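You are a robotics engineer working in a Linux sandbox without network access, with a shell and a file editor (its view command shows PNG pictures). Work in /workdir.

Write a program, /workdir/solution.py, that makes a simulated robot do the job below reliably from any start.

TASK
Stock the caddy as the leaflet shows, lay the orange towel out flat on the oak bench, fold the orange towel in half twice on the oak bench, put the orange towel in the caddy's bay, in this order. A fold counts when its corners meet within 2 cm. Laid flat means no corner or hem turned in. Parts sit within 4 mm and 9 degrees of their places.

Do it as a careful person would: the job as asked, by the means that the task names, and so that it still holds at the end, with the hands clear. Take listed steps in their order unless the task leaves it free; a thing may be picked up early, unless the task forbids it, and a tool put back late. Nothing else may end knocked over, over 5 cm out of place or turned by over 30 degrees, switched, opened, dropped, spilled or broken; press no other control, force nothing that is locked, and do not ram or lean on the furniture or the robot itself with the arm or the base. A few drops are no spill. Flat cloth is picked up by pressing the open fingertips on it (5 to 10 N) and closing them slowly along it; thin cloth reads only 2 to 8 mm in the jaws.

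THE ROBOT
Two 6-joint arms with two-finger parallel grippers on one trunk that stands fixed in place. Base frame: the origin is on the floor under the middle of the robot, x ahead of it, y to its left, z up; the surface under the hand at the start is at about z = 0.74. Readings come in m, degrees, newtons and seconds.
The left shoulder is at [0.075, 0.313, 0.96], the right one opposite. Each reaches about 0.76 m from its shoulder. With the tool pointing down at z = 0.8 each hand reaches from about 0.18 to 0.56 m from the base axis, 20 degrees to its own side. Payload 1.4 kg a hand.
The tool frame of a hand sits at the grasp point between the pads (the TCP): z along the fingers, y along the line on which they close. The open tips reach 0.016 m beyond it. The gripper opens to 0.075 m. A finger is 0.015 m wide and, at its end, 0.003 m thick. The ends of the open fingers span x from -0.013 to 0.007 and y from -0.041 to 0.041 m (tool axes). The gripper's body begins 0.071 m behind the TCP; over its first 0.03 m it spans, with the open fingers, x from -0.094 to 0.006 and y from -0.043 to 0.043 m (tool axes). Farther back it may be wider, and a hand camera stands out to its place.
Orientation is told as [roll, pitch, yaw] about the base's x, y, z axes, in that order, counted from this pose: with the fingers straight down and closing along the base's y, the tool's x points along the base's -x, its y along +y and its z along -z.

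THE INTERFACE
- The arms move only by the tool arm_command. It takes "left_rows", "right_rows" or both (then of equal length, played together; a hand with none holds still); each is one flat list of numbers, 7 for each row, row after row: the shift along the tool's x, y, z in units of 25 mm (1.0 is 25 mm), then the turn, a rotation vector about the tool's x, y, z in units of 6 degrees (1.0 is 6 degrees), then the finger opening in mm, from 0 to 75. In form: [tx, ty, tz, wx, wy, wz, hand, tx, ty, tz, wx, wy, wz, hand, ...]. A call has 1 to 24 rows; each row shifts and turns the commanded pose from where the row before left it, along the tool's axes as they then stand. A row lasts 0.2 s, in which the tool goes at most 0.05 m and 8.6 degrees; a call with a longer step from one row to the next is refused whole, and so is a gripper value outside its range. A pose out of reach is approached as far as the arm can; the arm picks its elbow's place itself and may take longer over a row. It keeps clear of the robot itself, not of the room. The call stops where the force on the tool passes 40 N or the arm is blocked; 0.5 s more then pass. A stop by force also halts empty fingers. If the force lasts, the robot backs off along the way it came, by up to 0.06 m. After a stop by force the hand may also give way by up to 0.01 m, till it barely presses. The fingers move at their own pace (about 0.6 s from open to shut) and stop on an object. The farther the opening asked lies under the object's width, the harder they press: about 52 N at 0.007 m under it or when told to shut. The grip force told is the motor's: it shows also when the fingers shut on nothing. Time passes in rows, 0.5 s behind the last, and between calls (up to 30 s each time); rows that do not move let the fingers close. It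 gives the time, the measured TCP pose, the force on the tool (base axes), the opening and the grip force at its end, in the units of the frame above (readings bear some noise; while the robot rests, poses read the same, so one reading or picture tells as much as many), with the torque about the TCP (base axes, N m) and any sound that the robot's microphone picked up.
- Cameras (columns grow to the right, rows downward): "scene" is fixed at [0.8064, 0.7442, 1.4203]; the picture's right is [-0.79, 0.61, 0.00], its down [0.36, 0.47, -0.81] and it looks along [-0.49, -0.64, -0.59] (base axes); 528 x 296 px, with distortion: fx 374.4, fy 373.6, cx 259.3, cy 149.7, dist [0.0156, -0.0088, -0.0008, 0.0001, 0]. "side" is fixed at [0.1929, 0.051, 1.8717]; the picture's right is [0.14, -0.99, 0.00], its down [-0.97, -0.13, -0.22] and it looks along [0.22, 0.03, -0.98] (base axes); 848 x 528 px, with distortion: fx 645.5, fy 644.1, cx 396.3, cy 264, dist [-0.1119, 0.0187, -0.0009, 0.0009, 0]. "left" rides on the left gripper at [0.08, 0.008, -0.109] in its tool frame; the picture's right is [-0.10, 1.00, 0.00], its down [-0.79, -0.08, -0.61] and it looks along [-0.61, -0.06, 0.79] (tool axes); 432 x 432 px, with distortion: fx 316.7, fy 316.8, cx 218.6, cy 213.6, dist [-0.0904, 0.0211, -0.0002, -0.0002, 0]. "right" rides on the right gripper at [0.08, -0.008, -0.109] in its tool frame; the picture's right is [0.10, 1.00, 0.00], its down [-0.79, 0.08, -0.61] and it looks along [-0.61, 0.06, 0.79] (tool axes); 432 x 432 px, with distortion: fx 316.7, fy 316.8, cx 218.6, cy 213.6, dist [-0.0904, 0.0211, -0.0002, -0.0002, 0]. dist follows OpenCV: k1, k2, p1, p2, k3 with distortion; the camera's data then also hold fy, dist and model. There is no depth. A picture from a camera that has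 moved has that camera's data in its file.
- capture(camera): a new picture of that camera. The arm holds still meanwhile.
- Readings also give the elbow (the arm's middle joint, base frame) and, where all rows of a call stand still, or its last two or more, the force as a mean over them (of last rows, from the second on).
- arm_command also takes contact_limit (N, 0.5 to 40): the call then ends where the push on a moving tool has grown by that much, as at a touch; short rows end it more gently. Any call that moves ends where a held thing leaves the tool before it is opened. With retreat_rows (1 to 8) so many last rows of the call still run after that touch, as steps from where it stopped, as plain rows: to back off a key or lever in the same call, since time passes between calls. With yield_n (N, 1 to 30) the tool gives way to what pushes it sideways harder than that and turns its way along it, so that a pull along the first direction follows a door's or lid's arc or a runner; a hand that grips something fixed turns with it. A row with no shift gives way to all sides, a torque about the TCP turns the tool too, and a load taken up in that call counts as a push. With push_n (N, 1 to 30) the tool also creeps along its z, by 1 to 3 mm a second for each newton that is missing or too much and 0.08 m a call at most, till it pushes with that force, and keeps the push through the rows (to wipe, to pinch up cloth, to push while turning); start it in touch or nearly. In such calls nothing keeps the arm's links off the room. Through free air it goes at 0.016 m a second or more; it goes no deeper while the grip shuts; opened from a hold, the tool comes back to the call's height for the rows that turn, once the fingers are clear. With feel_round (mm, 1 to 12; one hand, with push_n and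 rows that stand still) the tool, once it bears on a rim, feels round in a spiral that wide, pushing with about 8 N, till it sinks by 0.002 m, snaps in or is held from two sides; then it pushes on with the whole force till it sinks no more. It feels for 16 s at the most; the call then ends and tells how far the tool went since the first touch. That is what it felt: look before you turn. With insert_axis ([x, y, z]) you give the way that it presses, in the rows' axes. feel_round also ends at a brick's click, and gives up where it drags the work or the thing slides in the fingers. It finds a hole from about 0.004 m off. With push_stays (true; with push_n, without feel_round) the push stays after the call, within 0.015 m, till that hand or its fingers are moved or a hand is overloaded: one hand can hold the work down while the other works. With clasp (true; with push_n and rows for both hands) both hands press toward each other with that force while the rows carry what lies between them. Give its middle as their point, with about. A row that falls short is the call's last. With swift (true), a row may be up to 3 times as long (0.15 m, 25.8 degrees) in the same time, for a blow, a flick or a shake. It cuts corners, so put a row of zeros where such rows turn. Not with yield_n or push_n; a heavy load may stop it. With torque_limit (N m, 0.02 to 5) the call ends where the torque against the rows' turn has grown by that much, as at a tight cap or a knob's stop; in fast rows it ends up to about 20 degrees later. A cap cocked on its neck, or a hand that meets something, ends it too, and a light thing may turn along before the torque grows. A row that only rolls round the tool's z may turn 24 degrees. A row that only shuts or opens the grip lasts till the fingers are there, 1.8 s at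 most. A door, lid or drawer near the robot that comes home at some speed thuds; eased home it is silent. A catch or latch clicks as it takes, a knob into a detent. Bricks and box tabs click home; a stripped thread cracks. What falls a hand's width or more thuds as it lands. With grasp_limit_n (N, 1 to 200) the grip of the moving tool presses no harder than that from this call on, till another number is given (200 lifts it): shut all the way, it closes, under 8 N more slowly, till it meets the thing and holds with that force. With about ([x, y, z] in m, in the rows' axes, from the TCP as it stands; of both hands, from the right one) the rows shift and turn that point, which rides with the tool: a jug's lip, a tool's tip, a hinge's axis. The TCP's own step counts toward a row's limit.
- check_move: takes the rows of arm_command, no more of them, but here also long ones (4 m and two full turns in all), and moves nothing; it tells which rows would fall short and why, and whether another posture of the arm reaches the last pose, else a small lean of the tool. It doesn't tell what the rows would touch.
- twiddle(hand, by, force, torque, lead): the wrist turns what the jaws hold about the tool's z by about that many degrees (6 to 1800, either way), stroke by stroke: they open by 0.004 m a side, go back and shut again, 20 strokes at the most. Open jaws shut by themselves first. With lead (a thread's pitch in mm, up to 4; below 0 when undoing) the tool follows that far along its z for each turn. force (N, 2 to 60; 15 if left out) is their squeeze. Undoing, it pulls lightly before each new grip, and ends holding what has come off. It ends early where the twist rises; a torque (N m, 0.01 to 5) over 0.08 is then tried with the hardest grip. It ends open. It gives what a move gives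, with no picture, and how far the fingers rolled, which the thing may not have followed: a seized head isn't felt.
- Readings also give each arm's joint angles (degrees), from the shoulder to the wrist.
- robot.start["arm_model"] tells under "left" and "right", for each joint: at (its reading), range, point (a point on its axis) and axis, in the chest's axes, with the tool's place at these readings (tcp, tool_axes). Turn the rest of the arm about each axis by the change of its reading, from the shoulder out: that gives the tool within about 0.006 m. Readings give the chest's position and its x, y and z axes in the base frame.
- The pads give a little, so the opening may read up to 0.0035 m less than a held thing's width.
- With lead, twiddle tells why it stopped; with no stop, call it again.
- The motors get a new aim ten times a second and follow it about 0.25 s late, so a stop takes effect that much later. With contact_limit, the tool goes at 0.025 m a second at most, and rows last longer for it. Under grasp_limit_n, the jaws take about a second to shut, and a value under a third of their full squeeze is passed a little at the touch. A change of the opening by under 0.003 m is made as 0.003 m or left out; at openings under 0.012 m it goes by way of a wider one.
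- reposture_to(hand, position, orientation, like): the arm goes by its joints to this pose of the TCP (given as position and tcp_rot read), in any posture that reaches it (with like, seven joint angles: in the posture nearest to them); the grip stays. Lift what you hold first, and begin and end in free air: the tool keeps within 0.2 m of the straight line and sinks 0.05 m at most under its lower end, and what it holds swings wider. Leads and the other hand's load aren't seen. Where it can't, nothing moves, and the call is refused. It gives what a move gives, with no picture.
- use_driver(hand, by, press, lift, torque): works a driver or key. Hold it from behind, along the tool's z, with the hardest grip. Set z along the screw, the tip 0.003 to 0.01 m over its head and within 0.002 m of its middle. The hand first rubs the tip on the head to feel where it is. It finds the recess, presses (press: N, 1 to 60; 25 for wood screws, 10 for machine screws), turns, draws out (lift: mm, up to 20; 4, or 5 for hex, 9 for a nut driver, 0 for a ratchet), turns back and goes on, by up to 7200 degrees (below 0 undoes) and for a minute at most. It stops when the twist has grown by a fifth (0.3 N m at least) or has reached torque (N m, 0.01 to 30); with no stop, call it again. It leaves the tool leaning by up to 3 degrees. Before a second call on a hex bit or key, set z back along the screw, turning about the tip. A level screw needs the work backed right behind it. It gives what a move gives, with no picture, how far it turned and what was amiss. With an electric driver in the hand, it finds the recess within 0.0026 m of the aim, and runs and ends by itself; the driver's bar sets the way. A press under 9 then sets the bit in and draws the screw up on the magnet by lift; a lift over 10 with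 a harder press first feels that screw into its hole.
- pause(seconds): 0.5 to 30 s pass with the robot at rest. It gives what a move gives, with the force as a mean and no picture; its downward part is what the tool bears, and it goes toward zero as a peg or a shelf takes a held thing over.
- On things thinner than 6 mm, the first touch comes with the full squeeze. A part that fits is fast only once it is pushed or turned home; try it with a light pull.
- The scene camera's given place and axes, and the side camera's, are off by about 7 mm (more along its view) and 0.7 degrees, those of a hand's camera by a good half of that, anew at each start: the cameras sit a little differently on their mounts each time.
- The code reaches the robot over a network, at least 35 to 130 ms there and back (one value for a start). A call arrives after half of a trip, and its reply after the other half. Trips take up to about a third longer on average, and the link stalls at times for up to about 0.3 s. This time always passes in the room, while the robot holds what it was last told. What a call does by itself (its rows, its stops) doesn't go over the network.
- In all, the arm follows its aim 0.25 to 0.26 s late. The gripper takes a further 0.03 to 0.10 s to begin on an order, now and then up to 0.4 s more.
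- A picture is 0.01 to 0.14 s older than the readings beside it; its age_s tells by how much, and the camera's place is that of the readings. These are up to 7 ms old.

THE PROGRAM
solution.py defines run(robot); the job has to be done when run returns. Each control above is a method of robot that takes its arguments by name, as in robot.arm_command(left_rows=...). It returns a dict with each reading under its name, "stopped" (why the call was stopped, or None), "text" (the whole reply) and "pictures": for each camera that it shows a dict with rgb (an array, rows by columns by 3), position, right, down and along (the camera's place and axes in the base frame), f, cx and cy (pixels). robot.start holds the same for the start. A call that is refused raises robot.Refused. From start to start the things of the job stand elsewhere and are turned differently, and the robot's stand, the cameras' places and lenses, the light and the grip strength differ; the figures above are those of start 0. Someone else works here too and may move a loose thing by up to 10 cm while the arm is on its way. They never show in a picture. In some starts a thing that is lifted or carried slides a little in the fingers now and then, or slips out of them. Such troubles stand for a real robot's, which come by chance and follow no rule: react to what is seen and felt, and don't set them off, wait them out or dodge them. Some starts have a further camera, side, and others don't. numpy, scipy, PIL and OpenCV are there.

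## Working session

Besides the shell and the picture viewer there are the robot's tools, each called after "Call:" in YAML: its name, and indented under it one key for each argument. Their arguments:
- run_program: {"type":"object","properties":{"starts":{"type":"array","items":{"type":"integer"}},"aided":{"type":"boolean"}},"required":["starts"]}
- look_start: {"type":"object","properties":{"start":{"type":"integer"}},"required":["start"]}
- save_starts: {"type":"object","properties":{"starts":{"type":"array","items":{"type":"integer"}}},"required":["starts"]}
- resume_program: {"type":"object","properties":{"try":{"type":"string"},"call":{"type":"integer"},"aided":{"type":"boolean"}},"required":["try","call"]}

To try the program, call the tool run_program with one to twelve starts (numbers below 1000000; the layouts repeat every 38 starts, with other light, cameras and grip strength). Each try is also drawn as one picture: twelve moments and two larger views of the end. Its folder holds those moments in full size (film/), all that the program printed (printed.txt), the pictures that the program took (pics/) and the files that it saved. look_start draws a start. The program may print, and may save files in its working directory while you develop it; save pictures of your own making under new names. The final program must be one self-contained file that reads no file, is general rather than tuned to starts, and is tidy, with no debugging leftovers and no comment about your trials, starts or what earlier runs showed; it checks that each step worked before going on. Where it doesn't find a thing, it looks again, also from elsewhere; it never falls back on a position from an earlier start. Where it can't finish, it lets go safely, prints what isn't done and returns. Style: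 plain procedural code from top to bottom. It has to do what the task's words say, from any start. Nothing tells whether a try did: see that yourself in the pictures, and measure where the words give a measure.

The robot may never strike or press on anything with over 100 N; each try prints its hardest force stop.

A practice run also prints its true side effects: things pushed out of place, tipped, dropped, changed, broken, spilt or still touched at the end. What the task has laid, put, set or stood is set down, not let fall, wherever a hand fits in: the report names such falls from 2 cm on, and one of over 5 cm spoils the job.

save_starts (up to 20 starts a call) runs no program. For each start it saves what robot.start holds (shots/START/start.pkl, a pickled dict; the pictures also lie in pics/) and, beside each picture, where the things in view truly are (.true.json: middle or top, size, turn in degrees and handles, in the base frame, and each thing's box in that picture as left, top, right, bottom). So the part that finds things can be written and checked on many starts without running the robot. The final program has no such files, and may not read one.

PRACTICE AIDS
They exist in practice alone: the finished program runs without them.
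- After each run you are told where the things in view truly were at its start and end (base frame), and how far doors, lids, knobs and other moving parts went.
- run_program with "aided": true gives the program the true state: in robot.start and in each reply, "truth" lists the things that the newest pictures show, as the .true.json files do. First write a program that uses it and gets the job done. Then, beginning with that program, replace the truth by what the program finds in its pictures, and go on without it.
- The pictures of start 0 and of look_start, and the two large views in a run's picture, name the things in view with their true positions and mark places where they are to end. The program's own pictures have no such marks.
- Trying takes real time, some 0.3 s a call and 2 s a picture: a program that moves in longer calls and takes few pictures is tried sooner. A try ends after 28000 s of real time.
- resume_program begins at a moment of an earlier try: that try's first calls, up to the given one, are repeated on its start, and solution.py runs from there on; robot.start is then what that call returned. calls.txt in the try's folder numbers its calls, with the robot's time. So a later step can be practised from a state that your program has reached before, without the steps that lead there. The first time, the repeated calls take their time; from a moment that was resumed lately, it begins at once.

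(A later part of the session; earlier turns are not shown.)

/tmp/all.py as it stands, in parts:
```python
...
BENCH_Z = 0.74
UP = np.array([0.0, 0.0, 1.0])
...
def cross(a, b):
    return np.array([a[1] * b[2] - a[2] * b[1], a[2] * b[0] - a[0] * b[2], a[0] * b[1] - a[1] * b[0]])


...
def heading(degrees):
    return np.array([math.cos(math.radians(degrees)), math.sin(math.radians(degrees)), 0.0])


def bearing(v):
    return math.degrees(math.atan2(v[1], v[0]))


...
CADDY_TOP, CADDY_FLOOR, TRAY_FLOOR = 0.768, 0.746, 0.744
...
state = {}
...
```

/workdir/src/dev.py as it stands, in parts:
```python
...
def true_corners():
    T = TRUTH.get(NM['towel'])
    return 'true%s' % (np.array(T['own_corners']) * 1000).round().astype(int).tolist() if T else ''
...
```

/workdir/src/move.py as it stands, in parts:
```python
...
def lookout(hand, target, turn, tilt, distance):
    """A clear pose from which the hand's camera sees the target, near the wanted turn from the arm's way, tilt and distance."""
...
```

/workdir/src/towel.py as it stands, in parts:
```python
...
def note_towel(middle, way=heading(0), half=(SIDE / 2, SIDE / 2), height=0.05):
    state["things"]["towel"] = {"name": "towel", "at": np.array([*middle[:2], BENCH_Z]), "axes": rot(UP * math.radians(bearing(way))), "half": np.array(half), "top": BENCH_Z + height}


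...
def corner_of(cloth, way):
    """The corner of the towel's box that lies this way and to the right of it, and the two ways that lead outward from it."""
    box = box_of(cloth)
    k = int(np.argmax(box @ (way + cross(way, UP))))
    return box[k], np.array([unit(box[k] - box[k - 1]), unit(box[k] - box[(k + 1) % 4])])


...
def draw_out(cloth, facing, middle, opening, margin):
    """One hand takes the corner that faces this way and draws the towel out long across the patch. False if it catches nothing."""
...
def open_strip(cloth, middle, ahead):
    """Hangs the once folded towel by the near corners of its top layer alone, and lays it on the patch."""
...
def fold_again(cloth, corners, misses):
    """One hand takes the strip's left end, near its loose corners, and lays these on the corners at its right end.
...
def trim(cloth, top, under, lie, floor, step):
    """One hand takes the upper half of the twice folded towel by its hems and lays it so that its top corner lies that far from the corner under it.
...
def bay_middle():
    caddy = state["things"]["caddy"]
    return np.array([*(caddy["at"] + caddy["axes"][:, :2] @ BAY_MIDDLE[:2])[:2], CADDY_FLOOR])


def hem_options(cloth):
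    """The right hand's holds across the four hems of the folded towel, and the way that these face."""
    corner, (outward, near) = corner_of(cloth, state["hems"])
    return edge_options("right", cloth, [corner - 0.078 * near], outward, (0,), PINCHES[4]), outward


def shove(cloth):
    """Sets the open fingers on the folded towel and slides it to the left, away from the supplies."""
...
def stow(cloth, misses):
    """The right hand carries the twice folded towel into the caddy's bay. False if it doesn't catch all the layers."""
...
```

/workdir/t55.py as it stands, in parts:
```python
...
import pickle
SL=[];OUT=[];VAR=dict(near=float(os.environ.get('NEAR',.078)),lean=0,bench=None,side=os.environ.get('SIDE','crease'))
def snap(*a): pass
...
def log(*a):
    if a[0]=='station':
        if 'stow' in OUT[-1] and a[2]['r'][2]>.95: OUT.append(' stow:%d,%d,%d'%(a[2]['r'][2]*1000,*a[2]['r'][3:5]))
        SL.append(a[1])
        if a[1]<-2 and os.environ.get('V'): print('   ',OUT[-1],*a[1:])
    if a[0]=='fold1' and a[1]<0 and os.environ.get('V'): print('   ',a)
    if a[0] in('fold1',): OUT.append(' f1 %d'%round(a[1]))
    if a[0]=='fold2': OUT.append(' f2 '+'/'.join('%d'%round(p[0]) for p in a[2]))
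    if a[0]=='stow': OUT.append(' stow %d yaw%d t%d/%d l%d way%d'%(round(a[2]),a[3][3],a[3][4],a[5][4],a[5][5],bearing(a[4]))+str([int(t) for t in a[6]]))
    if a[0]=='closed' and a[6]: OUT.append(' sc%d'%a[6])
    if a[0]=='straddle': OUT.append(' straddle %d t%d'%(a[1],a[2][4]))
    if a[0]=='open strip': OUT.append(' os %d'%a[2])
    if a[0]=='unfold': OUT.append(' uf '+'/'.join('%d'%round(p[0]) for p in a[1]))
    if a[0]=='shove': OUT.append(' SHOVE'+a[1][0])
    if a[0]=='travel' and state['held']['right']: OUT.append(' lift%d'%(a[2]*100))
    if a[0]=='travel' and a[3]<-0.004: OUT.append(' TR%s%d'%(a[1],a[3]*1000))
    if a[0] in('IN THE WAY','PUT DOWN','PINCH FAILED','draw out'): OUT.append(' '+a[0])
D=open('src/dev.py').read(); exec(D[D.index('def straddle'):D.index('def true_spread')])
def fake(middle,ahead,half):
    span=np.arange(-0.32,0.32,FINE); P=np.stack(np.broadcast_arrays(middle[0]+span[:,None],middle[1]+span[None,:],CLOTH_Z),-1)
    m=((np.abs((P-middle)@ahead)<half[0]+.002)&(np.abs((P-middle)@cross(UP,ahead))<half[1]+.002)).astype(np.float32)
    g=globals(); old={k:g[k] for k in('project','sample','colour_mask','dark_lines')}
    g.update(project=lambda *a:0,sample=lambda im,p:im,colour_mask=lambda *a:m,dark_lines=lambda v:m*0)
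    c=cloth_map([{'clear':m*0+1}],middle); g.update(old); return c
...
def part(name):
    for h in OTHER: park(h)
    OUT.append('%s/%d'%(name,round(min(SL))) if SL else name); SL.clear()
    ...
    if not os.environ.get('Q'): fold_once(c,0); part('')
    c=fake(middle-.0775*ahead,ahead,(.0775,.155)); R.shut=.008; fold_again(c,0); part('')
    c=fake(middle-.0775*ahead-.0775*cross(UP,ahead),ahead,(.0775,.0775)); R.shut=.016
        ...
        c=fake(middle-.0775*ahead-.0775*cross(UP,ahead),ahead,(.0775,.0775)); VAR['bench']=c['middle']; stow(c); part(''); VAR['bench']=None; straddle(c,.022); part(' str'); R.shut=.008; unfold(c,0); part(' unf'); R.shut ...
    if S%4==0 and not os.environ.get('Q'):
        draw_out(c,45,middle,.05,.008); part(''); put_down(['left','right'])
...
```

```bash
cd /workdir; sed -n 700,960p src/towel.py; cat t56.py; sed -n 1,30p t38.py
```

```text
    return -angle * float(heading(yaw + 90) @ way)


def edge_options(hand, cloth, points, outward, twists, how):
    """Holds across the towel's edge at one of these points and with one of these twists, the first liked best."""
    opening, places = how["opening"], []
    for rank, point in enumerate(points):
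        edge = point + np.clip(depth_in(cloth, [point])[0], -0.01, 0.01) * outward
        for order, twist in enumerate(twists):
            out = heading(bearing(outward) + twist)
            middle = np.array([*(edge + (how["beyond"] / (out @ outward) - opening / 2) * out)[:2], how["level"] + how["step"] / 2])
            places += [(0.8 * rank + 0.6 * order, middle, yaw, leaning(yaw, out, math.degrees(how["step"] / opening))) for yaw in wrap(bearing(out) + np.array([-90, 90]))]
    options = hold_options(hand, places, 10, LOW_TILTS, opening)
    return sorted(((merit - 0.15 * (how["scoop"] - scoop_for(hand, hold, opening, -outward, how["scoop"])), hold) for merit, hold in options), key=lambda option: -option[0])


def pinch_hem(holds, inward, how):
    return pinch(holds, how["opening"], how["push"], inward, how["least"], how["scoop"])


def mirrored(vector, way):
    return vector - 2 * (vector @ way) * way


def arc(holds, ends, way, parts, over):
    """The stations on which the hands carry a hem to the ends. If it is turned over, they turn and lean with it."""
    stations = []
    for part, height in parts:
        wishes = {}
        for hand, hold in holds.items():
            yaw = hold[3] + over * part * wrap(bearing(mirrored(heading(hold[3]), way)) - hold[3])
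            wishes[hand] = np.array([*(hold[:3] + part * (ends[hand] - hold[:3]) + height * UP), yaw, min(hold[4], 20) if over else hold[4], leaning(yaw, way, 35 * over * part)])
        stations.append(station(wishes))
    return stations


def edges_at(corner, outward, aside, farther=False):
    """Stretches of the two edges that meet in this corner, rows of two ends and the way outward. Those farther off, if asked for, come first."""
    near = [(corner - 0.008 * aside, corner - 0.05 * aside, outward), (corner - 0.006 * outward, corner - 0.036 * outward, aside)]
    across = corner - (SIDE / 2 + 0.003) * aside
    return [(corner - 0.05 * aside, corner - 0.12 * aside, outward), (across - 0.006 * outward, across - 0.036 * outward, -aside)] * farther + near


def lay_hem(holds, ends, way, how, legs, edges):
    """Carries the held hem to lie at the ends, and lets go of it. Twice on the way each hand looks at the edges that it is to meet, and follows them.

    Gives how far these had moved, or None if the hem was lost."""
    moved = {hand: np.zeros(3) for hand in holds}
    for parts, step, most in zip(legs, (0.015, 0.01, 0.006), (0.04, 0.008, 0)):
        stations = arc(holds, {hand: end + moved[hand] for hand, end in ends.items()}, way, parts, legs is ARC)
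        if not carry(stations, 0.7 * how["least"], step):
            return put_down(holds)
        for hand in holds if most else ():
            view, change = look(hand), np.zeros(3)
            for start, end, outward in edges[hand]:
                change += edge_shift(view, start + moved[hand] + change, end + moved[hand] + change, outward) * outward
            moved[hand] += np.clip(change, -most, most)
        if most: snap('over' if most > 0.02 else 'low', ('scene',))  #dev
    for hand, hold in stations[-1].items():
        settle(hand, hold_pose(off_trunk(hand, hold))[0], 0.002)
        log('down', hand, np.round(hold_now(hand), 4), np.round(hold, 4), moved[hand].round(4)); look(hand)  #dev
    snap('down', ('scene',))  #dev
    release({hand: way for hand in holds}, how["opening"] + 0.012, how.get("stroke", 0.03), rise=0.006 * (len(holds) > 1))
    return moved


def fold_once(cloth, misses):
    """Both hands take the far corners and lay them on the near ones. Gives where these then lie, or None.

    The top layer is laid a little to the right: it is the inner one of the second fold, and then comes out longer on the left."""
    box = box_of(cloth)
    near, far = (dict(zip(("right", "left"), sorted(part, key=lambda corner: corner[1]))) for part in np.split(box[np.argsort(box[:, 0])], 2))
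    way = unit(sum(near.values()) - sum(far.values()))
    outward = {hand: unit(far[hand] - far[OTHER[hand]]) for hand in far}
    how = dict(PINCHES[1], opening=PINCHES[1]["opening"] + 0.006 * misses)
    merit, holds = best_station({hand: edge_options(hand, cloth, far[hand] - np.outer((0.01, 0.025, 0.045), outward[hand]), -way, side * np.array([45, 37, 55, 30]), how)
                                 for hand, side in SIDES.items()})
    log('fold1', round(merit, 1), holds)  #dev
    holds = pinch_hem(holds, way, how)
    if not holds:
        return None
    log('holds', holds); snap('1pinched', ('scene',))  #dev
    aims = {"left": 0.004 * way + 0.006 * outward["right"], "right": 0.010 * way + 0.014 * outward["right"]}
    ends = {hand: np.append((near[hand] + mirrored(hold[:3] - far[hand], way) + aims[hand])[:2], hold[2] + 2 * PLY) for hand, hold in holds.items()}
    note_towel(box.mean(0) + SIDE / 4 * way, way, (SIDE / 4, SIDE / 2))
    moved = lay_hem(holds, ends, way, how, ARC, {hand: edges_at(corner, way, outward[hand]) for hand, corner in near.items()})
    return moved and {hand: corner + moved[hand] - 0.002 * (way + outward[hand]) for hand, corner in near.items()}


def fold_again(cloth, corners, misses):
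    """One hand takes the strip's left end, near its loose corners, and lays these on the corners at its right end.

    Gives the outer corner of the lower half and how far from it the topmost corner belongs, or None."""
    (taken, (_, leftward)), (met, ways) = corner_of(cloth, heading(180)), corner_of(cloth, heading(-90))
    way, near, plans = unit(met - taken), ways[1], []
    (upper, _), (lower, outer) = bounds(corners["left"], ways), bounds(corners["right"], ways)
    how = dict(PINCHES[2], opening=PINCHES[2]["opening"] + 0.006 * misses)
    for hand in OTHER:
        merit, hold = edge_options(hand, cloth, taken - np.outer((0.042, 0.06, 0.078), near), leftward, (0, -12, 12), how)[0]
        ends = [(0.06 * (30 - lean), met + mirrored(hold[:3] - taken, way) + 0.025 * UP, hold[3], leaning(hold[3], way, lean)) for lean in (30, 15, 0)]
        plans.append((min(merit, hold_options(hand, ends, 10, LOW_TILTS)[0][0]) + (hand == "left"), hand, hold))
    log('fold2', how['opening'], [(round(p[0], 1), p[1], p[2].round(3)) for p in plans])  #dev
    _, hand, hold = max(plans, key=lambda plan: plan[0])
    park(OTHER[hand])
    holds = pinch_hem({hand: hold}, way, how)
    if not holds:
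        return None
    log('holds', holds); snap('2pinched', ('scene',))  #dev
    note_towel(cloth["middle"] + SIDE / 4 * way, way, (SIDE / 4, SIDE / 4))
    state["hems"], outer[2] = way, BENCH_Z + PLY
    end = lower + mirrored(holds[hand][:3] - upper, way) - 0.003 * way
    moved = lay_hem(holds, {hand: np.append(end[:2], holds[hand][2] + 4 * PLY)}, way, how, ARC, {hand: edges_at(outer, way, near, True)})
    return moved and (outer + moved[hand] - 0.002 * (way + near), lower - outer + mirrored(upper - corners["left"][0], way) - 0.012 * way + 0.002 * (way + near))


def trim(cloth, top, under, lie, floor, step):
    """One hand takes the upper half of the twice folded towel by its hems and lays it so that its top corner lies that far from the corner under it.

    The outer fingertip passes over the lower half, by so much lower than the inner one. Gives what the jaws read and where the corner under it lies."""
    corner, (way, near) = corner_of(cloth, state["hems"])
    how = dict(PINCHES[2], opening=0.06, push=10, beyond=min(0.004, (top - corner) @ way + 0.016), level=floor + 0.0125 - step, step=step, least=0.0056, stroke=VAR['stroke'])
    plans = [(merit, hand, hold) for hand in OTHER for merit, hold in edge_options(hand, cloth, corner - np.outer((0.042, 0.06, 0.078), near), way, (0, -12, 12), how)[:1]]
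    log('trim', step, round(how['beyond'], 4), how['stroke'], (top[:2] * 1000).round(1), (under[:2] * 1000).round(1), (lie[:2] * 1000).round(1), [(round(p[0], 1), p[1], p[2].round(3)) for p in plans])  #dev
    merit, hand, hold = max(plans, key=lambda plan: plan[0])
    if merit < -4:
        return None, under
    park(OTHER[hand])
    holds = pinch({hand: hold}, how["opening"], how["push"], -way, THINNEST)
    width = width_now(hand) if holds else 0.0
    log('holds', holds, width); snap('tpinched', ('scene',))  #dev
    if not how["least"] < width < 0.0113:
        if holds:
            release({hand: way}, how["opening"])
        return width, under
    holds[hand][2], under = floor + 0.025, np.append(under[:2], floor + PLY)
    end = holds[hand][:3] + (under + lie - top) * [1, 1, 0]
    moved = lay_hem(holds, {hand: end}, way, how, HOP, {hand: edges_at(under + 0.002 * (way + near), way, near, True)})
    return width, under + (moved[hand] if moved else 0)


# ---------------------------------------------------------------- stowing
# The folded towel is pinched across the side where its four hems lie, so that none of them can slide. It hangs from there,
# is carried over the supplies and led down a ramp into the bay, so that its last fold lands first.

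HANGING = 0.16
RAMP = ((0.0, 0.19), (-0.08, 0.17), (-0.085, 0.135), (-0.04, 0.085), (0.005, 0.04), (0.02, 0.024))


def bay_middle():
    caddy = state["things"]["caddy"]
    return np.array([*(caddy["at"] + caddy["axes"][:, :2] @ BAY_MIDDLE[:2])[:2], CADDY_FLOOR])


def hem_options(cloth):
    """The right hand's holds across the four hems of the folded towel, and the way that these face."""
    corner, (outward, near) = corner_of(cloth, state["hems"])
    return edge_options("right", cloth, [corner - 0.078 * near], outward, (0,), PINCHES[4]), outward


def shove(cloth):
    """Sets the open fingers on the folded towel and slides it to the left, away from the supplies."""
    start, shift = np.array([*cloth["middle"][:2], BENCH_Z + PINCHES[4]["step"]]), 0.09 * heading(90)
    options = [(hand, np.array([*start, yaw, tilt, 0])) for yaw in (0, -20, 20, -40, 40) for tilt in sorted(LOW_TILTS, key=abs) for hand in ("right", "left")]
    hand, hold = best_of(options, lambda option: (ease(option[0], shifted(option[1], part * shift), 0.07) for part in (0, 1)))[1]
    log('shove', hand, hold.round(3))  #dev
    park(OTHER[hand])
    if touch_down(hand, hold, 0.07, 5):
        rub({hand: [shifted(hold_now(hand), part * shift) for part in np.linspace(0, 1, 16)[1:]]}, 5)
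        note_towel(start + shift, half=(SIDE / 4, SIDE / 4))
    lead([{hand: above(hold_now(hand), 0.05)}], 0.008)


def ramp_into_bay(hold, turn, way, aside):
    """The holds on the ramp, after their merit. Each keeps the tilt with which the towel was taken as far as the arm's reach lets it."""
    merits, ramp = [], []
    for ahead, height in RAMP:
        steps = [np.array([*(bay_middle() + ahead * way + aside * cross(UP, way) + height * UP), hold[3] + turn, hold[4] + more, 0]) for more in (0, 6, -6, 12, -12, 21, 30)]
        merit, step = best_of(steps, lambda step: [min(GOOD, merit + 2, 4 * merit + 2) - (0.06 + 0.003 / height) * abs(step[4] - hold[4])
                                                   for merit in [ease("right", step, PINCHES[4]["opening"] if height < 0.03 else 0.04)]])
        merits.append(merit)
        ramp.append(step)
    return min(merits), ramp


def plan_stowing(cloth):
    """The right hand's way with the folded towel: the holds from its hems up, those on the ramp, and the way that the hems face now and then."""
    (options, outward), along, plans = hem_options(cloth), bearing(state["things"]["caddy"]["axes"][:, 0]), []
    for merit, hold in options:
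        lifted = [shifted(hold, height * UP - back * outward) * [1, 1, 1, 1, 1, 0] for back, height in ((0.03, 0.08), (0.05, 0.17))]
        merit, aside = min(merit, 2 * ease("right", lifted[-1]) + 4), (hold[:3] - box_of(cloth).mean(0)) @ cross(UP, outward)
        for quarter in range(4):
            way = heading(along + 90 * quarter)
            turn = wrap(bearing(way) - bearing(outward))
            if abs(turn) < 120 and merit + GOOD > max((plan[0] for plan in plans), default=-math.inf):
                least, ramp = ramp_into_bay(hold, turn, way, aside)
                plans.append((merit + least - 0.01 * abs(turn) - 2 * (quarter % 2), [hold] + lifted, ramp, way))
    merit, holds, ramp, way = max(plans, key=lambda plan: plan[0])
    log('stow', round(merit, 1), holds[0].round(3), way.round(2), ramp[-1].round(3), [step[4] for step in ramp])  #dev
    return holds, ramp, outward, way


def over_supplies(start, end):
    """The stations on which the hanging towel passes over the supplies that stand between these two holds."""
    line = np.linspace(start[:2], end[:2], 20)
    tops = [CADDY_FLOOR + HEIGHTS[name] for name in SUPPLIES if np.linalg.norm(line - hole_of(name)[:2], axis=1).min() < 0.125]
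    return [station({"right": np.array([*point, max(tops) + HANGING, start[3], start[4], 0])}, (0, -15, 15, -30, 30, -50, 50)) for point in line[[0, 10, 19]]] if tops else []


def stow(cloth, misses):
    """The right hand carries the twice folded towel into the caddy's bay. False if it doesn't catch all the layers."""
    (hold, *lifted), ramp, outward, way = plan_stowing(cloth)
    least = PINCHES[2]["least"]
    park("left")
    if not pinch_hem({"right": hold}, -outward, dict(PINCHES[4], least=PINCHES[4]["least"] - 0.002 * max(0, misses - 1))):
        return False
    snap('3pinched', ('scene',))  #dev
    done = carry([{"right": step} for step in lifted], least)
    snap('3up', ('scene',)); look('right')  #dev
    done = done and carry(over_supplies(lifted[-1], ramp[0]) + [{"right": ramp[0]}], least, 0.02)
    if done and carry([{"right": step} for step in ramp[1:]], least, 0.01):
        snap('3down', ('scene',)); look('right')  #dev
        release({"right": way}, PINCHES[4]["opening"])
        note_towel(bay_middle(), way, (SIDE / 4, SIDE / 4))
        state["hems"] = way
    else:
        put_down(["right"])
    return True


def see_stowed():
    """The towel as the right hand sees it in the bay, or None."""
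    park("left")
    state["grip"]["right"] = 75.0
    views = [look_at("right", bay_middle(), turn, tilt, 0.33) for turn, tilt in ((0, -15), (-50, -10), (50, -10))]
    return cloth_map([view for view in views if view], bay_middle(), CADDY_FLOOR + 2 * PLY) if any(views) else None


def in_bay(cloth):
    reach = np.abs(((cloth["outline"] - bay_middle()) @ state["things"]["caddy"]["axes"])[:, :2]).max(0)
    log('bay', (reach - BAY_HALF).round(3))  #dev
    return (reach < BAY_HALF + 0.006).all()


def is_strip(cloth):
    """Whether the towel shows as folded in half, corner on corner."""
    return shows_as(cloth, (0.144, SIDE - 0.017), (0.168, SIDE + 0.022)) and not creased(cloth, 0.026)


def is_packet(cloth):
    """Whether the towel shows as folded in half twice, corner on corner."""
    return shows_as(cloth, 0.135, 0.185) and not creased(cloth, 0.034)
import sys,re,glob,json,numpy as np
run=sys.argv[1]
for f in sorted(glob.glob('runs/%s_start*/log.txt'%run), key=lambda s:int(re.search(r'start(\d+)',s).group(1))):
    s=int(re.search(r'start(\d+)',f).group(1)); out=[]; last=None; stage=0
    for l in open(f):
        w=l.split()
        if len(w)<3 or not w[0].isdigit(): continue
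        if w[2]=='TOWEL':
            c=np.array(json.loads(re.search(r'\[\[.*?\]\]',l).group(0)))[:,:2]; rest=l.split(']]')[1].split()
            D=np.linalg.norm(c[:,None]-c[None],axis=2)
            if w[3]=='seen':
                if stage==1: out.append('F1(%d,%d)'%tuple(sorted(D[np.triu_indices(4,1)])[:2]))
                elif stage==5: out.append('U(%d,%d)'%tuple(sorted(D[np.triu_indices(4,1)])[:2])+rest[0])
                elif stage==2: out.append('F2(%d)'%D.max())
                elif stage==3: out.append('S(%d)'%(D.max()))
                elif stage==4: out.append('Sh(%d)'%(D.max()))
                else: out.append(rest[0])
                stage=0
            if w[3]=='end': out.append('END(%d)'%D.max()); stage=0
        elif w[2]=='fold1': stage=1
        elif w[2]=='fold2': stage=2
        elif w[2]=='shove': stage=4
        elif w[2]=='unfold': stage=5
        elif w[2]=='open': out.append('OS')
        elif w[2] in('stow','straddle'): stage=3
        elif w[2]=='TEST' and w[3]!='shove': out.append('<%s %s>'%(w[3][0],w[4]))
        elif w[2]=='PINCH': out.append('x')
        elif w[2]=='THICK': out.append('th')
        elif w[2]=='IN': out.append('way')
        elif w[2]=='PUT': out.append('PD')
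        elif w[2]=='draw': out.append('DO')
        elif w[2]=='MARK' and w[3] in('stocked','laid'): out.append('@'+w[0])
        elif w[2]=='ROUND': out.append('|%s|'%('OK' if 'None' in l else 'no'))
    print(s,s%38,' '.join(out))
exec(open('t19.py').read().split("if __name__")[0])
import glob
def setup(s):
    scene(s)
    for r in glob.glob(f'runs/01[3-9]_start{s}'):
        try: state['things']['leaflet']=L(r[5:])['state']['things']['leaflet']
        except Exception: pass
    if 'leaflet' not in state['things']: state['things']['leaflet']=dict(pickle.load(open('leaf.pkl','rb'))[s],name='leaflet')
    if 0: state['things']['leaflet']=dict(name='leaflet',at=np.array([state['front']+.41,0,BENCH_Z]),axes=np.eye(3))
    state['left end']=tt.truth(s)['oak bench']['top'][1]+.58
    for n in SUPPLIES: state['stocked'].append(n)
    place_stocked()
if __name__=='__main__':
  for s in map(int,sys.argv[1:]):
    setup(s); t0=time.time(); del state['things']['towel']
    for shift in np.arange(0,0.13,0.02):
        m,c=best_of(spots_near(np.array([0.4,0,0.74])),lambda c:[room_at(c,heading(0),(.16,.16),0.005)])
        if m>4: break
        state['things']['tray']['at']=state['things']['tray']['at']+[0,0.02,0]
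    holds={'left':np.array([*(c+[0,.14,0]),-90,10]),'right':np.array([*(c-[0,.14,0]),90,10])}
    o='%d f%.2f shift %.2f c%s'%(s,state['front'],shift,c[:2].round(2))
    m,(mid,yaw)=plan_strip(holds); t1=time.time()
    hand=max(OTHER,key=lambda h:ease(h,long_holds(mid,yaw)[0],0.06))
    m2,(mid2,way,yaw2)=plan_square(hand,long_holds(mid,yaw)[0]); t2=time.time()
    m3,h3=plan_bay()
    print(o,'| strip %.1f %s %d %s | sq %.1f %s way %d yaw %d | bay %.1f %s | %.0f %.0fs'%(m,mid[:2].round(2),yaw,hand[0],m2,mid2[:2].round(2),bearing(way),yaw2,m3,h3[[0,1,3]].round(2),t1-t0,t2-t1),flush=True)
```

```bash
cd /workdir; cp t55.py t55_old.py; python - <<'E'
s=open('t55.py').read()
s=s.replace("VAR=dict(near=float(os.environ.get('NEAR',.078)),lean=0,bench=None,side=os.environ.get('SIDE','crease'))","VAR=dict(stroke=0.03,trims=0)")
s=s.replace("""OUT.append(' stow %d yaw%d t%d/%d l%d way%d'%(round(a[2]),a[3][3],a[3][4],a[5][4],a[5][5],bearing(a[4]))+str([int(t) for t in a[6]]))""","""OUT.append(' stow %d yaw%d t%d/%d way%d'%(round(a[1]),a[2][3],a[2][4],a[4][4],bearing(a[3]))+str([int(t) for t in a[5]]))
    if a[0]=='trim': OUT.append(' trim '+'/'.join('%d'%round(p[0]) for p in a[-1]))""")
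s=s.replace("D=open('src/dev.py').read(); exec(D[D.index('def straddle'):D.index('def true_spread')])\n","def true_corners(): return ''\n")
i=s.index("    c=fake(middle-.0775*ahead,ahead,(.0775,.155)); R.shut=.008")
j=s.index("    if S%4==0")
s=s[:i]+"""    left=cross(UP,ahead)
    c=fake(middle-.0775*ahead,ahead,(.0775,.155)); R.shut=.008
    note_towel(c['middle'],ahead,(.0775,.155))
    for h,w in (('right',-90),('left',180)):
        k,ways=corner_of(c,heading(w)); OUT.append(' lk%d'%(lookout(h,k-.008*ways.sum(0),0,-22,.21) is not None))
    cs={h:[corner_of(c,heading(w))[0]+.011*UP]*4 for h,w in (('right',-90),('left',180))}
    under,lie=fold_again(c,cs,0); part('')
    c=fake(middle-.0775*ahead-.0775*cross(UP,ahead),ahead,(.0775,.0775)); note_towel(c['middle'],ahead,(.0775,.0775))
    k,ways=corner_of(c,state['hems']); OUT.append(' lk%d'%(lookout('right',k-.008*ways.sum(0),0,-22,.21) is not None))
    trim(c,k-.01*ways[0]+.02*UP,k,lie,BENCH_Z,.002); part('')
    R.shut=.016
    m=hem_options(c)[0][0][0]; OUT.append(' hem%.0f'%m)
    if m<2: shove(c); c=fake(c['middle']+[0,.09,0],ahead,(.0775,.0775))
    stow(c,0); part('')
    c=fake(bay_middle(),state['hems'],(.0775,.0775)); R.shut=.008
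    k,ways=corner_of(c,state['hems']); OUT.append(' lk%d'%(lookout('right',k-.008*ways.sum(0),0,-22,.21) is not None))
    trim(c,k-.01*ways[0]+.02*UP,k,lie,CADDY_FLOOR,.002); part('')
    if os.environ.get('X'):
        R.shut=.004; open_strip(fake(middle-.0775*ahead,ahead,(.0775,.155)),middle,ahead); part(' open')
        draw_out(fake(bay_middle(),state['hems'],(.0775,.0775)),45,middle,.05,.008); part('')
"""+s[j:]
open('t55.py','w').write(s)
E
(Q=1 timeout 550 python t55.py 0 1 2 3 4 5 6 7 8 9 10 11 12 13 14 15 16 17 18 > /tmp/a.txt 2>&1 &  Q=1 timeout 550 python t55.py 19 20 21 22 23 24 25 26 27 28 29 30 31 32 33 34 35 36 37 > /tmp/b.txt 2>&1; wait); cat /tmp/a.txt /tmp/b.txt
```

```text
 0 f0.22 (0.418  0.09   0) r45T 325 lk1 lk1 f2 5/-80/4 lk1 trim 6/6/6 hem3 stow 7 yaw0 t6/6 way-9[6, 6, 6, 6, 6, 6] sc32/5 lk1 trim -93/1/6 7s
 1 f0.17 (0.390  0.05   0) r45T 274 lk1 lk1 f2 5/-6/4 lk1 trim 6/6/6 hem6 stow 12 yaw0 t12/12 way-92[12, 12, 12, 12, 12, 12] sc32/6 lk1 trim -93/1/6 6s
 2 f0.22 (0.425  0.05   0) r45T 318 lk1 lk1 f2 6/2/4 lk1 trim 6/6/6 hem6 stow 12 yaw0 t12/12 way-79[12, 12, 12, 12, 12, 12] sc32/6 lk1 trim -93/1/6 5s
 3 f0.17 (0.390  0.05   0) r42T 274 lk1 lk1 f2 5/-6/4 lk1 trim 6/6/6 hem6 stow 11 yaw0 t12/12 way-170[12, 12, 12, 12, 12, 12] sc32/6 lk1 trim 1/1/-10 5s
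 4 f0.32 (0.499  0.12  -6) r47T 323 lk1 lk1 f2 7/-93/6 lk1 trim 6/6/6 hem6 stow 11 yaw-6 t24/24 way-26[24, 24, 24, 24, 24, 24] sc32/5 lk1 trim -93/1/6 9s
 5 f0.27 (0.434  0.12   0) r50T 321 lk1 lk1 f2 7/-93/5 lk1 trim 6/6/6 hem6 stow 10 yaw0 t12/12 way-68[12, 12, 12, 12, 12, 12] sc32/5 lk1 trim -93/1/6 6s
 6 f0.17 (0.390  0.16   0) r48T 270 lk1 lk1 f2 7/-93/5 lk1 trim 6/6/6 hem6 stow 12 yaw0 t12/12 way-114[12, 12, 12, 12, 12, 12] sc32/5 lk1 trim -93/1/5 7s
 7 f0.22 (0.425  0.05   0) r53T 324 lk1 lk1 f2 6/2/4 lk1 trim 6/6/6 hem6 stow 12 yaw0 t12/12 way-116[12, 12, 12, 12, 12, 12] sc32/6 lk1 trim -93/1/5 3s
 8 f0.17 (0.425  0.05   0) r45T 325 lk1 lk1 f2 6/2/4 lk1 trim 6/6/6 hem6 stow 12 yaw0 t12/12 way-95[12, 12, 12, 12, 12, 12] sc32/6 lk1 trim -93/1/6 4s
 9 f0.32 (0.490  0.05   0) r46T 324 lk1 lk1 f2 5/4/4 lk1 trim 6/6/6 hem6 stow 9 yaw0 t30/30 way-91[30, 30, 30, 30, 30, 30] sc32/4 lk1 trim -93/-6 4s
10 f0.32 (0.490  0.05   0) r53T 324 lk1 lk1 f2 5/4/4 lk1 trim 6/6/6 hem6 stow 10 yaw0 t6/6 way1[-6, 0, 0, 6, 6, 6] sc32/5 lk1 trim -93/1 TRr-5/6 5s
11 f0.17 (0.390  0.08   0) r48T 294 lk1 lk1 f2 5/-24/5 lk1 trim 6/6/6 hem4 stow 8 yaw0 t-6/-6 way175[-6, -6, -6, -6, -6, -6] sc32/4 lk1 trim -40/1/-8 5s
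12 f0.27 (0.441  0.04   0) r41 324 lk1 lk1 f2 6/4/4 lk1 trim 6/6/6 hem6 stow 12 yaw0 t12/12 way-90[12, 12, 12, 12, 12, 12] sc32/6 lk1 trim -93/1/6 3s
13 f0.17 (0.390  0.07   0) r54T 274 lk1 lk1 f2 6/-15/4 lk1 trim 6/6/6 hem6 stow 11 yaw0 t18/18 way-105[30, 30, 24, 18, 18, 18] sc32/5 lk1 trim -93/1/2 5s
14 f0.22 (0.425  0.07   0) r51T 324 lk1 lk1 f2 6/0/4 lk1 trim 6/6/6 hem5 stow 10 yaw0 t30/30 way-19[30, 30, 30, 30, 30, 30] sc32/6 lk1 trim -93/1/6 4s
15 f0.22 (0.425  0.05   0) r48T 324 lk1 lk1 f2 6/2/4 lk1 trim 6/6/6 hem6 stow 12 yaw0 t12/12 way-106[12, 12, 12, 12, 12, 12] sc32/6 lk1 trim -93/1/6 3s
16 f0.22 (0.425  0.05   0) r50T 324 lk1 lk1 f2 6/2/4 lk1 trim 6/6/6 hem6 stow 12 yaw0 t12/12 way-103[12, 12, 12, 12, 12, 12] sc32/6 lk1 trim -93/1/5 3s
17 f0.27 (0.441  0.07   0) r47T 317 lk1 lk1 f2 6/0/5 lk1 trim 6/6/6 hem6 stow 11 yaw0 t6/6 way5[6, 6, 6, 6, 6, 6] sc32/5 lk1 trim -93/1/6 4s
18 f0.27 (0.441  0.03   0) r38 324 lk1 lk1 f2 5/4/4 lk1 trim 6/6/6 hem6 stow 10 yaw0 t18/18 way-76[18, 18, 18, 18, 18, 18] sc32/5 lk1 trim -93/1/6 5s
19 f0.22 (0.425  0.05   0) r53T 324 lk1 lk1 f2 6/2/4 lk1 trim 6/6/6 hem6 stow 12 yaw0 t18/18 way-105[18, 18, 18, 18, 18, 18] sc32/5 lk1 trim -93/1/5 5s
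20 f0.32 (0.499  0.09  -6) r42T 323 lk1 lk1 f2 6/-93/6 lk1 trim 6/6/6 hem4 stow 9 yaw-6 t12/12 way-13[12, 12, 12, 12, 12, 12] sc32/5 lk1 trim -93/1/6 11s
21 f0.22 (0.425  0.05   0) r46T 324 lk1 lk1 f2 6/2/4 lk1 trim 6/6/6 hem6 stow 12 yaw0 t12/12 way-81[12, 12, 12, 12, 12, 12] sc32/6 lk1 trim -93/1/6 4s
22 f0.27 (0.448  0.13   0) r46T 325 lk1 lk1 f2 6/-93/5 lk1 trim 6/6/6 hem6 stow 11 yaw0 t12/12 way-1[12, 12, 12, 12, 12, 12] sc32/5 lk1 trim -93/1/6 7s
23 f0.22 (0.425  0.05   0) r49T 324 lk1 lk1 f2 6/2/4 lk1 trim 6/6/6 hem6 stow 10 yaw0 t18/18 way167[18, 24, 24, 18, 18, 18] sc32/6 lk1 trim -93/1/3 5s
24 f0.22 (0.406  0.08   6) r41T 323 lk1 lk1 f2 5/-3/4 lk1 trim 5/5/6 hem1 SHOVEr stow 11 yaw6 t12/12 way-1[12, 12, 12, 12, 12, 12] sc32/5 lk1 trim -93/1/6 6s
25 f0.22 (0.425  0.05   0) r44T 325 lk1 lk1 f2 6/2/4 lk1 trim 6/6/6 hem6 stow 11 yaw0 t12/12 way175[12, 12, 12, 12, 12, 12] sc32/6 lk1 trim -93/1/4 4s
26 f0.22 (0.425  0.05   0) r46T 324 lk1 lk1 f2 6/2/4 lk1 trim 6/6/6 hem6 stow 12 yaw0 t12/12 way-88[12, 12, 12, 12, 12, 12] sc32/6 lk1 trim -93/1/6 5s
27 f0.27 (0.441  0.05   0) r51T 324 lk1 lk1 f2 6/3/4 lk1 trim 6/6/6 hem6 stow 12 yaw0 t12/12 way-90[12, 12, 12, 12, 12, 12] sc32/6 lk1 trim -93/1/5 4s
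28 f0.17 (0.425  0.05   0) r46T 324 lk1 lk1 f2 6/2/4 lk1 trim 6/6/6 hem6 stow 11 yaw0 t12/12 way-167[12, 12, 12, 12, 12, 12] sc32/6 lk1 trim 0/1/5 4s
29 f0.22 (0.425  0.05   0) r48T 324 lk1 lk1 f2 6/2/4 lk1 trim 6/6/6 hem6 stow 12 yaw0 t12/12 way-92[12, 12, 12, 12, 12, 12] sc32/6 lk1 trim -93/1/5 5s
30 f0.17 (0.404  0.05   0) r49T 294 lk1 lk1 f2 5/0/4 lk1 trim 6/6/6 hem6 stow 8 yaw0 t18/18 way160[24, 39, 48, 30, 24, 18] sc32/6 lk1 trim -93/1/2 6s
31 f0.17 (0.425  0.05   0) r51T 324 lk1 lk1 f2 6/2/4 lk1 trim 6/6/6 hem6 stow 11 yaw0 t6/6 way-9[6, 6, 6, 6, 6, 6] sc32/5 lk1 trim -93/1/6 4s
32 f0.27 (0.441  0.05   0) r45T 324 lk1 lk1 f2 6/3/4 lk1 trim 6/6/6 hem6 stow 12 yaw0 t12/12 way-103[12, 12, 12, 12, 12, 12] sc32/6 lk1 trim -93/1/5 3s
33 f0.27 (0.441  0.05   0) r48T 324 lk1 lk1 f2 6/3/4 lk1 trim 6/6/6 hem6 stow 11 yaw0 t0/0 way-9[0, 0, 0, 0, 0, 0] sc32/5 lk1 trim -93/1/6 4s
34 f0.27 (0.455  0.12   0) r49T 324 lk1 lk1 f2 6/-93/6 lk1 trim 6/6/6 hem6 stow 11 yaw0 t12/12 way-12[12, 12, 12, 12, 12, 12] sc32/5 lk1 trim -93/1/6 6s
35 f0.27 (0.466  0.19 -12) r36T 317 lk1 lk1 f2 6/-93/6 lk1 trim 6/6/6 hem6 stow 8 yaw-12 t42/42 way-4[42, 42, 42, 42, 42, 42] sc32/4 lk1 trim -93/1/6 9s
36 f0.22 (0.425  0.05   0) r53T 324 lk1 lk1 f2 6/2/4 lk1 trim 6/6/6 hem6 stow 12 yaw0 t12/12 way-87[12, 12, 12, 12, 12, 12] sc32/6 lk1 trim -93/1/6 4s
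37 f0.32 (0.490  0.05   0) r48T 324 lk1 lk1 f2 5/4/4 lk1 trim 6/6/6 hem6 stow 9 yaw0 t30/30 way-73[30, 30, 30, 30, 30, 30] sc32/-5 lk1 trim -93/-2/6 4s
```

```bash
cd /workdir; cat t70.py; cat lib2.py | head -40
```

```text
from lib2 import *
import sys,re,json,glob,pickle
exec(open('corner.py').read())
if not os.path.exists('/tmp/cl.pkl'):
    S=[]
    for f in sorted(glob.glob('runs/038_start*/log.txt')):
        s=f.split('/')[1]; log_=load(s)
        for l in open(f):
            w=l.split()
            if len(w)>4 and w[2]=='CLOSE' and w[6]=='-22':
                e=log_[int(w[1][1:])-1]; v=vw(e); T=tr(e,'towel'); C=np.array(T['own_corners']); box=np.pad(np.array(json.loads(l[l.index('[['):])),((0,0),(0,1)))
                if w[4]=='1': C=C[np.argsort(C[:,1]*SIDES[w[3]])[2:]]
                S.append((s[-3:]+w[3][0]+w[4],{k:x for k,x in v.items() if k not in('png','truth','things')},C,box,w[3],int(w[4])))
    pickle.dump(S,open('/tmp/cl.pkl','wb'))
S=pickle.load(open('/tmp/cl.pkl','rb'))
for a in sys.argv[1:]: exec(a)
ims=[]
for name,v,C,box,hand,strip in S:
    k=np.argmin(box@[1,-SIDES[hand],0]); ways=[unit(box[k]-box[k-1]),unit(box[k]-box[(k+1)%4])]
    z=BENCH_Z+(0.011 if strip else 0.023)
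    r=loose_corners(v,box[k],ways,z)
    if r is None: print(name,'none'); continue
    top,outer=r; P=np.vstack([top,outer])[:,:2]; est=np.linalg.norm(P[:,None]-P,axis=2).max(); D=np.linalg.norm(C[:,None,:2]-C[:,:2],axis=2).max()
    sh=DBG['shade']; im=np.clip((sh-np.median(sh[DBG['inside']]))*300+150,0,255).astype(np.uint8); im=np.dstack([im]*3)
    im[~DBG['inside']]//=3
    def px(p): return (int((p-DBG['points'][0,0])@np.linalg.pinv(np.array(ways))[:,1]/0.0005),int((p-DBG['points'][0,0])@np.linalg.pinv(np.array(ways))[:,0]/0.0005))
    for c in C:
        p=v['t']+(c-v['t'])*(z-v['t'][2])/(c[2]-v['t'][2]); cv2.circle(im,px(p),2,(0,255,0),-1)
    cv2.circle(im,px(top),5,(255,0,0),1)
    for o in outer: cv2.circle(im,px(o),4,(255,255,0),1)
    cv2.putText(im,'%s est%d true%d'%(name,est*1000,D*1000),(2,12),0,0.45,(255,0,255),1); ims.append(im)
grid(ims,8,'a')
import pickle
src=''.join(open(f).read() for f in ('src/kin.py','src/cam.py','src/see.py','prof.py','src/see2.py','src/cal.py','src/bench.py','src/move.py','src/survey.py','src/stock.py'))
import os
if os.path.exists('src/towel.py'): src+=open('src/towel.py').read()
open('/tmp/all.py','w').write(src)
exec(compile(src,'/tmp/all.py','exec'))
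from dv import *
NM=dict(blue='blue screen spray',red='red air blower',white='white swab tube',yellow='yellow key brush',green='green gel tub',purple='purple lube bottle',pink='pink keycap puller',caddy='grey cleaning caddy',towel='orange towel',tray='beige supplies tray')
np.set_printoptions(suppress=True,linewidth=200,legacy='1.25')
def log(*a): pass
def truth_of(t): return ''
def load(run):
    D=L(run); state.clear(); state.update(D['state']); return D['log']
def vw(e):
    v=dict(e,rgb=pic(e)); balance(v,state['gains'][e['hand']]); state['unknowns']=dict(e['unknowns']); state['things']=dict(e['things']); place_view(v); return v
def tr(e,n): return next((t for t in e['truth'] or [] if t['name']==NM[n]),None)
def draw(v,things,z=2):
    im=cv2.resize(np.clip(v['colour']*(0.6+0.4*v['clear'][...,None]),0,255).astype(np.uint8),None,fx=z,fy=z,interpolation=cv2.INTER_CUBIC)
    for t in things:
        own=(ring_edges() if t['name']=='caddy' else supply_edges(t,v['t']))[0]
        for o,c in ((own,(255,0,255)),(t.get('edges',[own[:0]])[0],(0,255,0))):
            for q in project(v,t['at']+o@t['axes'].T): cv2.circle(im,(int((q[0]+.5)*z*4-2),int((q[1]+.5)*z*4-2)),3,c,-1,cv2.LINE_AA,2)
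    return im
```

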